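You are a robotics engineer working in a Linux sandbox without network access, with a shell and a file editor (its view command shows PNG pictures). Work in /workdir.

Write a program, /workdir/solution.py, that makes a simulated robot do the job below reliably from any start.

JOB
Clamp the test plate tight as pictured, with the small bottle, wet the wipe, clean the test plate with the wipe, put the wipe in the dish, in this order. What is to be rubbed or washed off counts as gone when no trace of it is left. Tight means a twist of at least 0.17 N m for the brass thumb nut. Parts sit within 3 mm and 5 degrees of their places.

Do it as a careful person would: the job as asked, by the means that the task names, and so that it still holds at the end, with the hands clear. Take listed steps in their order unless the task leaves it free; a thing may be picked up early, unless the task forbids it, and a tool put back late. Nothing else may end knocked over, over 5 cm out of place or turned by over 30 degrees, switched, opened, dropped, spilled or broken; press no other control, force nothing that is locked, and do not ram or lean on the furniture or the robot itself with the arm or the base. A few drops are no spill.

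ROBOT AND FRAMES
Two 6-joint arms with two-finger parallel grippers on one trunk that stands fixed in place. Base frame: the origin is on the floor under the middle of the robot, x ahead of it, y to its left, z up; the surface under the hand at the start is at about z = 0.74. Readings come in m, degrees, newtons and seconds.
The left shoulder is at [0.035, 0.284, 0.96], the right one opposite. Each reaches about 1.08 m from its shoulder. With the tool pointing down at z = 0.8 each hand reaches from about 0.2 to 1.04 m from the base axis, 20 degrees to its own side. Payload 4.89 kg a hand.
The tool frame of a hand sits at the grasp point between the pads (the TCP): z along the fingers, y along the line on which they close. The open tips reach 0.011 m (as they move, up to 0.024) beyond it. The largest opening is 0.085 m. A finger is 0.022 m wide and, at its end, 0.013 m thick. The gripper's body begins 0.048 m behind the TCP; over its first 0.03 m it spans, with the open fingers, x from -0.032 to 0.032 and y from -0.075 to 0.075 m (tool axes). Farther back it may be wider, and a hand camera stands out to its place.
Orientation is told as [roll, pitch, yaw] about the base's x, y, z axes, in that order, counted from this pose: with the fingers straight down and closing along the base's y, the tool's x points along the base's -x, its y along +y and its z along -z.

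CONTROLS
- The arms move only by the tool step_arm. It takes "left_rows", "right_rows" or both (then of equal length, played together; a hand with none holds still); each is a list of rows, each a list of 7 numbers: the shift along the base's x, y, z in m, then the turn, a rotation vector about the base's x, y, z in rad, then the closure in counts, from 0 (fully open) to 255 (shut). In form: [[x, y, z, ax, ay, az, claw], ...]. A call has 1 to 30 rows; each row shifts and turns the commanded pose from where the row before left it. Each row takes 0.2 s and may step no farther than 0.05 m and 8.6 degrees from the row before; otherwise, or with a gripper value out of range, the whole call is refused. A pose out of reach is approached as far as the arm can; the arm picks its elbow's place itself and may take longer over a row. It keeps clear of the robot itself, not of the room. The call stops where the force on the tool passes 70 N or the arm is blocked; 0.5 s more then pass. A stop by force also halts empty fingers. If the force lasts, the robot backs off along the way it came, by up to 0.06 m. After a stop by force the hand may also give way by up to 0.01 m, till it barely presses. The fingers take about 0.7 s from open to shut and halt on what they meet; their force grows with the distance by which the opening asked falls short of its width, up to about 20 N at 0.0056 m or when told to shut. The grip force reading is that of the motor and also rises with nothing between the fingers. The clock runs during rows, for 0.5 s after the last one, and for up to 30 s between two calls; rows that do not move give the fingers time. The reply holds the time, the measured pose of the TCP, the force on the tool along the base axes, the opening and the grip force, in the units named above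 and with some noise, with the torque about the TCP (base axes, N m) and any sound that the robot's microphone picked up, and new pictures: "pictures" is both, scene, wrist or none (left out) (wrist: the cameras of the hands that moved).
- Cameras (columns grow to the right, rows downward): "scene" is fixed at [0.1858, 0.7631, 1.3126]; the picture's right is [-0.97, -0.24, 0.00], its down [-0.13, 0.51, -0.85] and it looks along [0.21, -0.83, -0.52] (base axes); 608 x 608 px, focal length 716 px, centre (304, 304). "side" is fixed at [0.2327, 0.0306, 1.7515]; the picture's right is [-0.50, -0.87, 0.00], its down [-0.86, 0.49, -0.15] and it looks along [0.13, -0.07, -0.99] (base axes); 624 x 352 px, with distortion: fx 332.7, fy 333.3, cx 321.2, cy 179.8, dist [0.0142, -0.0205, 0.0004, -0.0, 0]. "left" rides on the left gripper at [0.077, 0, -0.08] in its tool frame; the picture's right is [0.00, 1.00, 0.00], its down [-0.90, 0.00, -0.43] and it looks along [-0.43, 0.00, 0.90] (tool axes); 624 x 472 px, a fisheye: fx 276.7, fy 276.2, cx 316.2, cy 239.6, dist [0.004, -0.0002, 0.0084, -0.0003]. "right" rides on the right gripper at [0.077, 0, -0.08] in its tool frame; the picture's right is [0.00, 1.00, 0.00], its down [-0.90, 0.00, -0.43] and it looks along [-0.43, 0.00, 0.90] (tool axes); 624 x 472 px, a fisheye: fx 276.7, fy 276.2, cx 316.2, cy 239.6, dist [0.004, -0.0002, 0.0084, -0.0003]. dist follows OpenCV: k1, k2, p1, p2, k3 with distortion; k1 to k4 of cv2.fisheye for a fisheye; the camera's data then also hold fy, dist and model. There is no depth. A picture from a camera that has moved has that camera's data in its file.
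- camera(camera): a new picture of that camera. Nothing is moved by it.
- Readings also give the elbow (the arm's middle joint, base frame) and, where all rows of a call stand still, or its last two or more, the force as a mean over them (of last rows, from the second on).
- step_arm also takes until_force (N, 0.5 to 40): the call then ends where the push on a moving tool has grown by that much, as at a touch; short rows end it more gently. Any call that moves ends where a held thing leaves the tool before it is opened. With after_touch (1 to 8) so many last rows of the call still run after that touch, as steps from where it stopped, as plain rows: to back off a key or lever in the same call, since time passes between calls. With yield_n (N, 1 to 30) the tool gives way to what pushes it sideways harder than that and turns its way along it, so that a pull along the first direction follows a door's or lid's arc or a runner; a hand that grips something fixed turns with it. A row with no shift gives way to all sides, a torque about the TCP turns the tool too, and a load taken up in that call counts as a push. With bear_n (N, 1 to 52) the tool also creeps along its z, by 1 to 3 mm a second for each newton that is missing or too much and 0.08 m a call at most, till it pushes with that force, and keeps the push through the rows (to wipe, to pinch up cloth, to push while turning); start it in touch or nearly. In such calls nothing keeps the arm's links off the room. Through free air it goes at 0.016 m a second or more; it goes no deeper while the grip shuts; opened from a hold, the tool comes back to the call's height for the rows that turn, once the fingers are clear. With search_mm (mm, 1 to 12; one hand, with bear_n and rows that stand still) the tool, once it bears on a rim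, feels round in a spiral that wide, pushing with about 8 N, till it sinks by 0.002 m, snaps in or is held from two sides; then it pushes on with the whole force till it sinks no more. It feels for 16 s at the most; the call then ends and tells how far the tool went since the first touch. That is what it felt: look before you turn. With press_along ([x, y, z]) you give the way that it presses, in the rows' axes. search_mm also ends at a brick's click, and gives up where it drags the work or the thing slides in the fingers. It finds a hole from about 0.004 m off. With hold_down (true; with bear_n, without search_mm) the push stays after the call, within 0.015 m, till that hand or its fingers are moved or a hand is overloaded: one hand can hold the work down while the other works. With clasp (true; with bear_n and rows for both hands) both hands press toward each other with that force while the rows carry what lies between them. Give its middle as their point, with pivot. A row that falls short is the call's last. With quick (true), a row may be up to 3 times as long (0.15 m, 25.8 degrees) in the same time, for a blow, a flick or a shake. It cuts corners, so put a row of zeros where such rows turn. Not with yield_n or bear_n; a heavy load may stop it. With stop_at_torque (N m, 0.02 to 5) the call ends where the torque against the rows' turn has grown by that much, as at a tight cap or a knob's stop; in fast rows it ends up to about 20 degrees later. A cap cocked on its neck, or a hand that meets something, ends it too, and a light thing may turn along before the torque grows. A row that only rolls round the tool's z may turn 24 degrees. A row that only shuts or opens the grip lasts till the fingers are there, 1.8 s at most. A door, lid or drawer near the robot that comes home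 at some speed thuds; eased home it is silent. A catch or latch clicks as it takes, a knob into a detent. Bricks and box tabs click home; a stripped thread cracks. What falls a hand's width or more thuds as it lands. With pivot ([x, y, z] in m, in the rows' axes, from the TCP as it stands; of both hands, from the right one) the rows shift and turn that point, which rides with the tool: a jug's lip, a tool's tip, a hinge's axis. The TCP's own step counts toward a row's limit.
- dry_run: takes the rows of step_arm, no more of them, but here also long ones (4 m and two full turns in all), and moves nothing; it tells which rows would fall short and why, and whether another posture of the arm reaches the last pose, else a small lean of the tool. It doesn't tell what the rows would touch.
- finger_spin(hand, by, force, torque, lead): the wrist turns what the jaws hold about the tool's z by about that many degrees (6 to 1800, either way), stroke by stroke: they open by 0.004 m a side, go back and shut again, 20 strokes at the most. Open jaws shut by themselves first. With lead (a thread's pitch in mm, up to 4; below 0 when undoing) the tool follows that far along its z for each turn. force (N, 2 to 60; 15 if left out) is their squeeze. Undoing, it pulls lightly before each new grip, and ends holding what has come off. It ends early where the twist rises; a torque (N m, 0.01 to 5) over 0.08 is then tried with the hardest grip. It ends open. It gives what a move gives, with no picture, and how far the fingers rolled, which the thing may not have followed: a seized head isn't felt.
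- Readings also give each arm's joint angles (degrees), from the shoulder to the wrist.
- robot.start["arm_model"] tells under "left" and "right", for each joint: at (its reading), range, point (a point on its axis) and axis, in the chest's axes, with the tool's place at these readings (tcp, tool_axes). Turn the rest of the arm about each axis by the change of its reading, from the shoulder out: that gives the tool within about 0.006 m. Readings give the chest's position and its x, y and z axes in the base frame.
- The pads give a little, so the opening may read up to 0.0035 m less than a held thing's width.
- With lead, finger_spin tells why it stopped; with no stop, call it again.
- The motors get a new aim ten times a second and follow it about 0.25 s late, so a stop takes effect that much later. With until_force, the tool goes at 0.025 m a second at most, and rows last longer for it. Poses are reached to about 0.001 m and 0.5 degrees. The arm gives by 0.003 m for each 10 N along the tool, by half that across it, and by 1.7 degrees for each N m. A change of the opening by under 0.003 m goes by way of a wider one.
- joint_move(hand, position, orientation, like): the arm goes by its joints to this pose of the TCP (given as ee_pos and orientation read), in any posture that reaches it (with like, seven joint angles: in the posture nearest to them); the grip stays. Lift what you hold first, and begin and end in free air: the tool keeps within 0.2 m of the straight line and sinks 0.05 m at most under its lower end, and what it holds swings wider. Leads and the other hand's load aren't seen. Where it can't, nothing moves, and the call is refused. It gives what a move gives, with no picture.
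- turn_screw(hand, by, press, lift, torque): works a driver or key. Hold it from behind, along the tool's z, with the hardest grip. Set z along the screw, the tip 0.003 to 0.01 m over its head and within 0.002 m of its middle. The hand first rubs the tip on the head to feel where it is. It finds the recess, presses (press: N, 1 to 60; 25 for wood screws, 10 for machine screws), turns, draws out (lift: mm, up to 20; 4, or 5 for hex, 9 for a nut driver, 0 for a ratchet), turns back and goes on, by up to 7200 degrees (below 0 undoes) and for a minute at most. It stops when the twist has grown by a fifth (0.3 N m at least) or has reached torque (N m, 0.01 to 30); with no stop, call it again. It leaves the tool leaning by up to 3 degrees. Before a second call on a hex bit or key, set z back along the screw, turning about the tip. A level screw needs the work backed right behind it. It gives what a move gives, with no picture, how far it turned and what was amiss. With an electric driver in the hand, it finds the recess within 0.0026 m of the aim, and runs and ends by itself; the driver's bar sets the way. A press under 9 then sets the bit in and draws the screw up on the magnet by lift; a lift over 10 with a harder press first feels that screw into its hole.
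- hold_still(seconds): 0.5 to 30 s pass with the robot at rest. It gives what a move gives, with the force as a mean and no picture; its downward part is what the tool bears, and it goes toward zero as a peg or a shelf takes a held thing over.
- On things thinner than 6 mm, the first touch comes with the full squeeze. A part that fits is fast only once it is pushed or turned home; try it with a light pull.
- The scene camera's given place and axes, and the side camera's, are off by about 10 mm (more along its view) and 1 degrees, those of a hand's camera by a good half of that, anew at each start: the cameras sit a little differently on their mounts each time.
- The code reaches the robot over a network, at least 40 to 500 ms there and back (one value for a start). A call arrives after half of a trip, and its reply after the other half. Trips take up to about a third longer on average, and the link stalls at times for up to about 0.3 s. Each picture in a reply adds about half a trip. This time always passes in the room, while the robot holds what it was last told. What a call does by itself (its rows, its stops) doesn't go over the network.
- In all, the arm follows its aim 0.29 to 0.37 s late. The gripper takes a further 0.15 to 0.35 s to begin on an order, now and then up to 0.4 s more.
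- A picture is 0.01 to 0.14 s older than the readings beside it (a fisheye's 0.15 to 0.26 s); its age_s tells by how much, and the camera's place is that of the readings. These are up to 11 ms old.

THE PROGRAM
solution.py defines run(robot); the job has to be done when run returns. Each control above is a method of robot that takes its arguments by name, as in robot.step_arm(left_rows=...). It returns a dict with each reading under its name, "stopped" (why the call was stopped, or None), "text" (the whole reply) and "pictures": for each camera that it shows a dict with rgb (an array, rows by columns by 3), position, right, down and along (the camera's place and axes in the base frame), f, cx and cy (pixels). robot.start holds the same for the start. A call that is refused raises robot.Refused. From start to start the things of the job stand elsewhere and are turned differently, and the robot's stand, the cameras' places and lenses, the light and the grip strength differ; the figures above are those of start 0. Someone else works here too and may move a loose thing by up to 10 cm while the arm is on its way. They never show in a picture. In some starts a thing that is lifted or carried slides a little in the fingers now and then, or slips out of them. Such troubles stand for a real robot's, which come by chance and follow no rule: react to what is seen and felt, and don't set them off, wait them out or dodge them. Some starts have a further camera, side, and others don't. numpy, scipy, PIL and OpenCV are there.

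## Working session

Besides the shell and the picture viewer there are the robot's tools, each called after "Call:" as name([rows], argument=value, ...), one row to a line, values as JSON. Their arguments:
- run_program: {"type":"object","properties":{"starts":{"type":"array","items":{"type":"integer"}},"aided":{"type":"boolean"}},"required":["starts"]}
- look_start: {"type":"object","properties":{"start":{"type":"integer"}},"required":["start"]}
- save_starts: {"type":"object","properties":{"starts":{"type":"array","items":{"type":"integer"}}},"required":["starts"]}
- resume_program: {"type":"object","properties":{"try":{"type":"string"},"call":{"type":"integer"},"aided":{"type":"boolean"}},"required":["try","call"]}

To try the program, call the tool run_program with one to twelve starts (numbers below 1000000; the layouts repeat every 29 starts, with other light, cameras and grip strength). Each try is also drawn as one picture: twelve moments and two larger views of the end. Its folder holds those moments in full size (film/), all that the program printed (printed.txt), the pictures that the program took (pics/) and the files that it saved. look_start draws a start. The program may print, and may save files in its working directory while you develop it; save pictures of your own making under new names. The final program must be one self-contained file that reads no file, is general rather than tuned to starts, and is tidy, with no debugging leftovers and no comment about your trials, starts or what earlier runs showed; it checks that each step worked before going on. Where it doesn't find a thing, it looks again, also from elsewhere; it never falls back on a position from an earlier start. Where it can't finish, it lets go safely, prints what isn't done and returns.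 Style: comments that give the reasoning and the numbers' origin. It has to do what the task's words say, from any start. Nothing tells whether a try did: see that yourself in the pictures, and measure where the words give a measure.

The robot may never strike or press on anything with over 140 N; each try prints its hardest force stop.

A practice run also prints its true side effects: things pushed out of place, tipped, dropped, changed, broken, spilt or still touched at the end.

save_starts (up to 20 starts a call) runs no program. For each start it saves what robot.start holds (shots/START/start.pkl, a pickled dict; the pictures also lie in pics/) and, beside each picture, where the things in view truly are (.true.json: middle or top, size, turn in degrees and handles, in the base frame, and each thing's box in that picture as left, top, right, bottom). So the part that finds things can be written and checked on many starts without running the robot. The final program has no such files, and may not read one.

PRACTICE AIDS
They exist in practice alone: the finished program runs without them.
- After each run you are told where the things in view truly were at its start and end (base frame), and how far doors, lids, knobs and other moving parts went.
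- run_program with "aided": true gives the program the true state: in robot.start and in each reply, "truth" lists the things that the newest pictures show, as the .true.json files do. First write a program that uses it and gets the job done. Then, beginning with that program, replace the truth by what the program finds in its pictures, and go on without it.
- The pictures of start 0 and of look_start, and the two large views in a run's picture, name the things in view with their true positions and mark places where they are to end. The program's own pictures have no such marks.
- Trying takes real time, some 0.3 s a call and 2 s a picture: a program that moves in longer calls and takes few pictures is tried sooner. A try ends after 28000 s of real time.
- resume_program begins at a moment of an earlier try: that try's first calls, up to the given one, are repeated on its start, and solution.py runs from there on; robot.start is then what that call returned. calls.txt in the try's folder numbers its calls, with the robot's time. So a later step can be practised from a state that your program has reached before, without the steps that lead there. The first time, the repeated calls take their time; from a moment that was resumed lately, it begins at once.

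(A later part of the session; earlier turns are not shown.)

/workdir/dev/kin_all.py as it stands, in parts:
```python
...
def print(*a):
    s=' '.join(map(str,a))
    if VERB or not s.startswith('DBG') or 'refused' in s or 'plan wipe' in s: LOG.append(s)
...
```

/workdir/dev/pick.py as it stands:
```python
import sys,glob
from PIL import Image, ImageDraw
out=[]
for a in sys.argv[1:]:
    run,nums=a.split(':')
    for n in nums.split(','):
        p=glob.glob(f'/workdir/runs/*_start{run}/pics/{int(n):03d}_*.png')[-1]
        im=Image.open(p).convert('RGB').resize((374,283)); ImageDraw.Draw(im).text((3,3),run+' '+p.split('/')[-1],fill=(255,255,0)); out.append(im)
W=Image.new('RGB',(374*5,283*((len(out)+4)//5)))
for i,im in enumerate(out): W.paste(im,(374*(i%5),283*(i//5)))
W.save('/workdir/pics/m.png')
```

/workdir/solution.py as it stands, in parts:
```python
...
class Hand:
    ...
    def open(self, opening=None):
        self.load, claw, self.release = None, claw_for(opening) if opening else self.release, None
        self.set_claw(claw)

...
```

View /workdir/pics/z559.png

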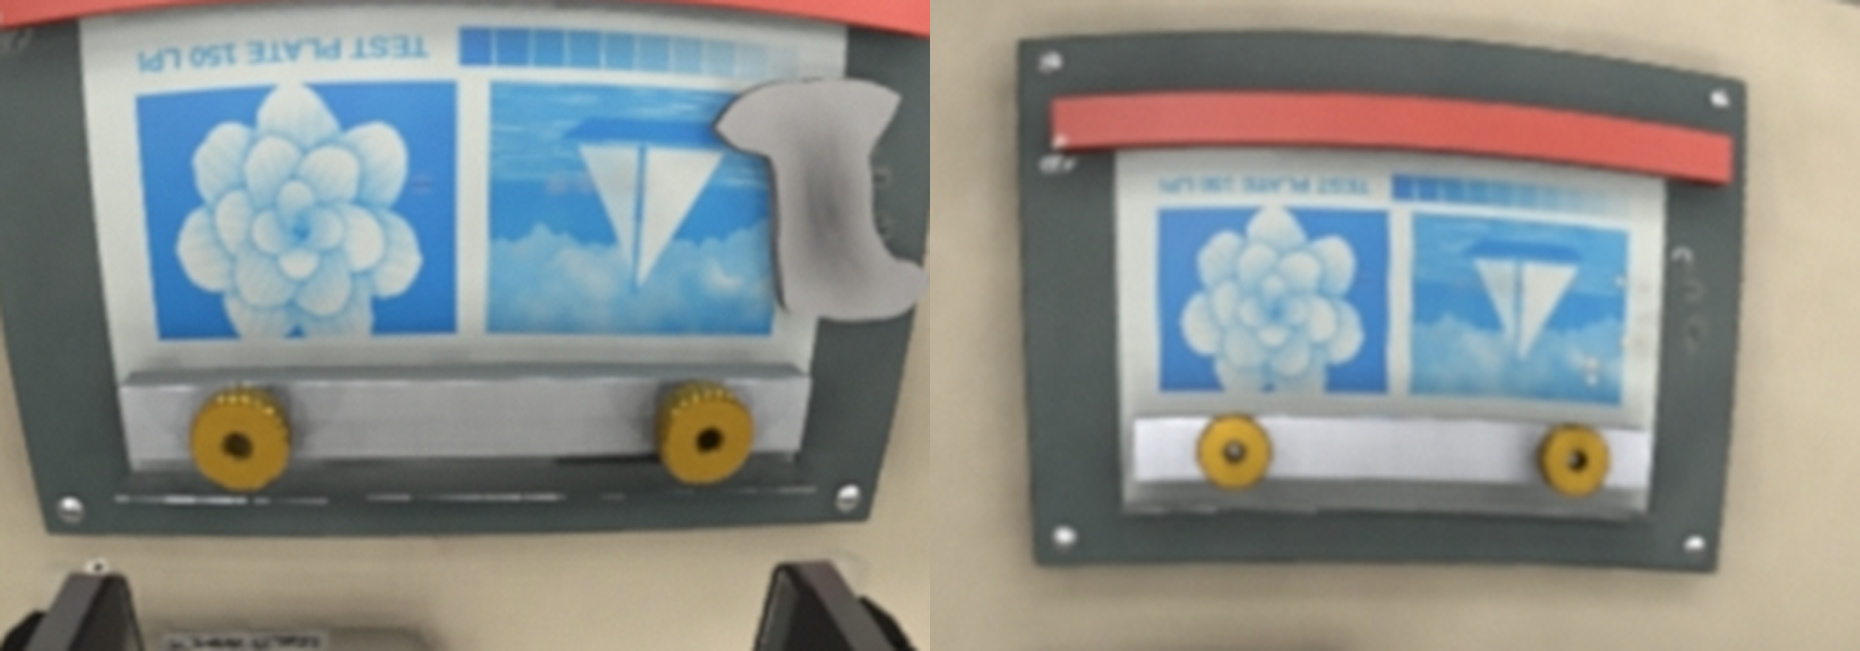

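View /workdir/pics/slips072.png

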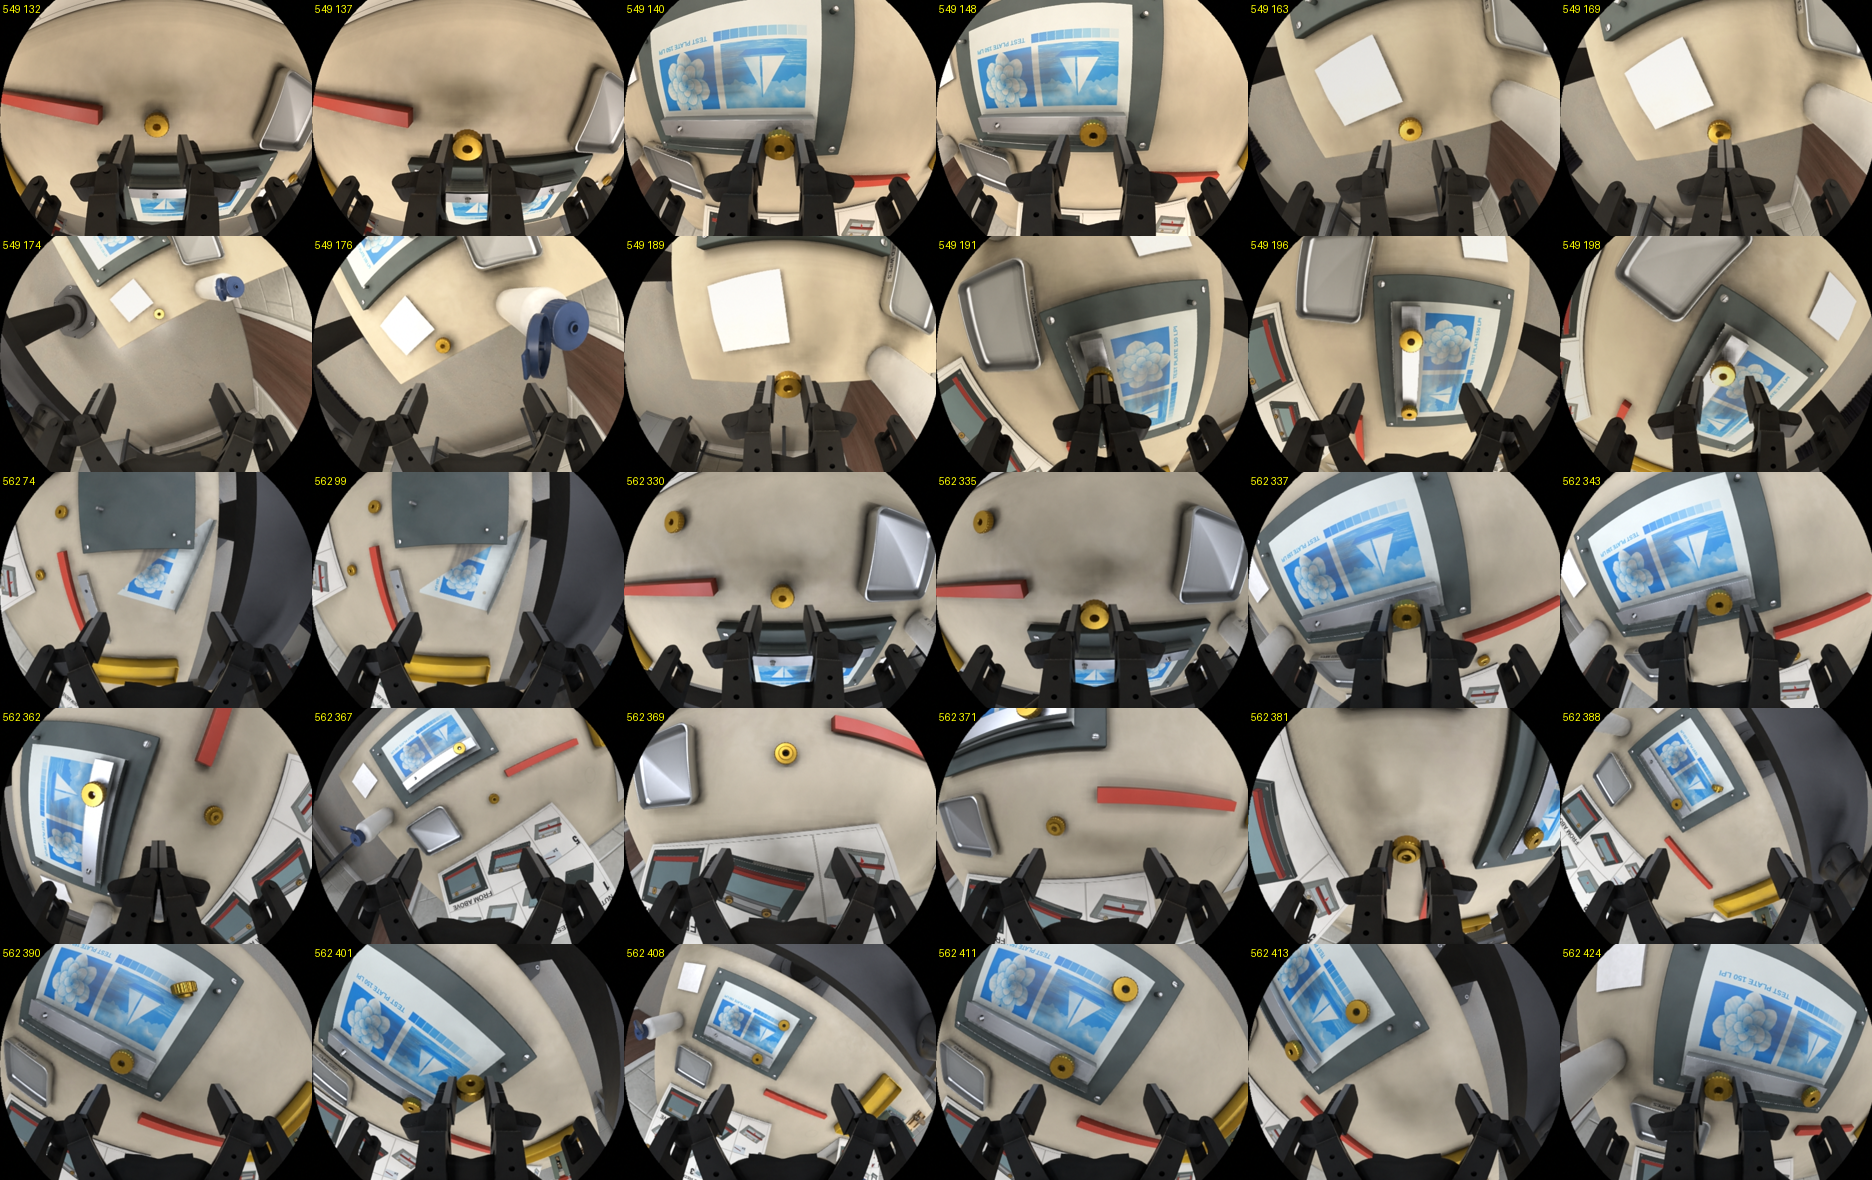

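```bash
cd /workdir && timeout 60 python3 dev/pick.py 549:57,60,72,75,76,82,88,90,93,97 562:220,266,267,272,274,284,286,287,292,297,299,301,304,310,311; grep -n -i -E "DBG|open\(.*(txt|pkl|png|json)|pickle|truth|start [0-9]|trial|earlier run|imwrite" solution.py; sed -n 1,22p solution.py; python3 -m py_compile solution.py && md5sum solution.py
```

```text
"""Clamp the test plate, wet the wipe, clean the plate and put the wipe in the dish.

The clamp base is fixed to the table.  It is the frame for the whole job and the target on
which both hand cameras are calibrated.  Loose things are found by colour in top views made
from several pictures, and measured by fitting their edges to close pictures, also in the hand.
Lengths are in m and angles in degrees.  The sizes of things were measured on the parts; those
of the gripper come from its description.
"""
import contextlib
import copy
import itertools

import cv2
import numpy as np
from numpy.linalg import inv
from scipy import ndimage, spatial
from scipy.spatial.transform import Rotation

TABLE = 0.74


class Trouble(Exception):
04c90f725dd1a6bcf9688dab50477aa0  solution.py
```

View /workdir/pics/m.png

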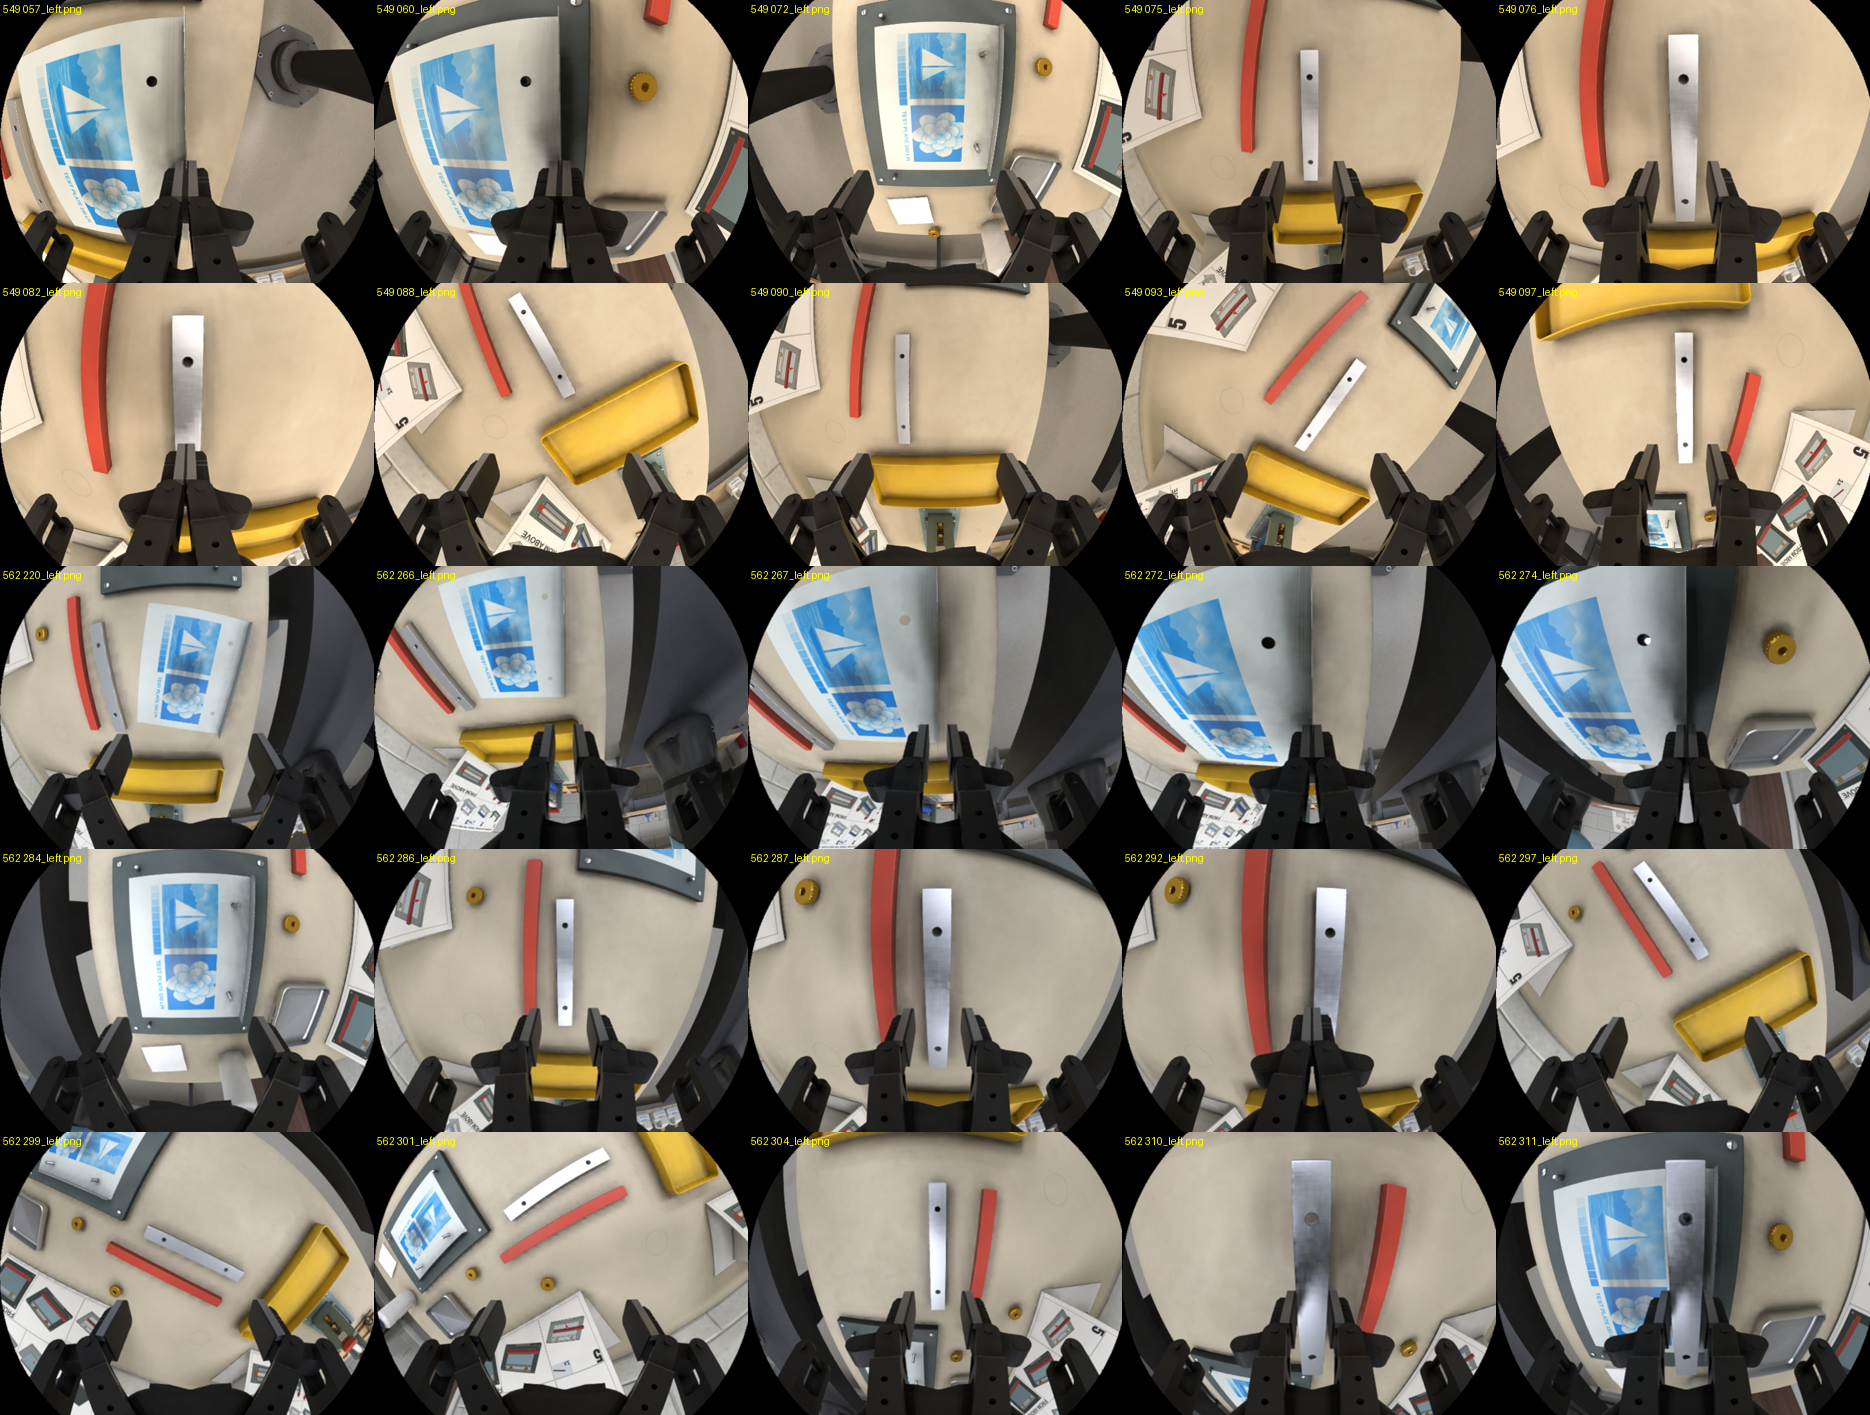

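```bash
cd /workdir && md5sum solution.py sol_072.py && python3 -c "import ast;ast.parse(open('solution.py').read());print('parses')" && wc -l solution.py
```

```text
04c90f725dd1a6bcf9688dab50477aa0  solution.py
04c90f725dd1a6bcf9688dab50477aa0  sol_072.py
parses
2218 solution.py
```

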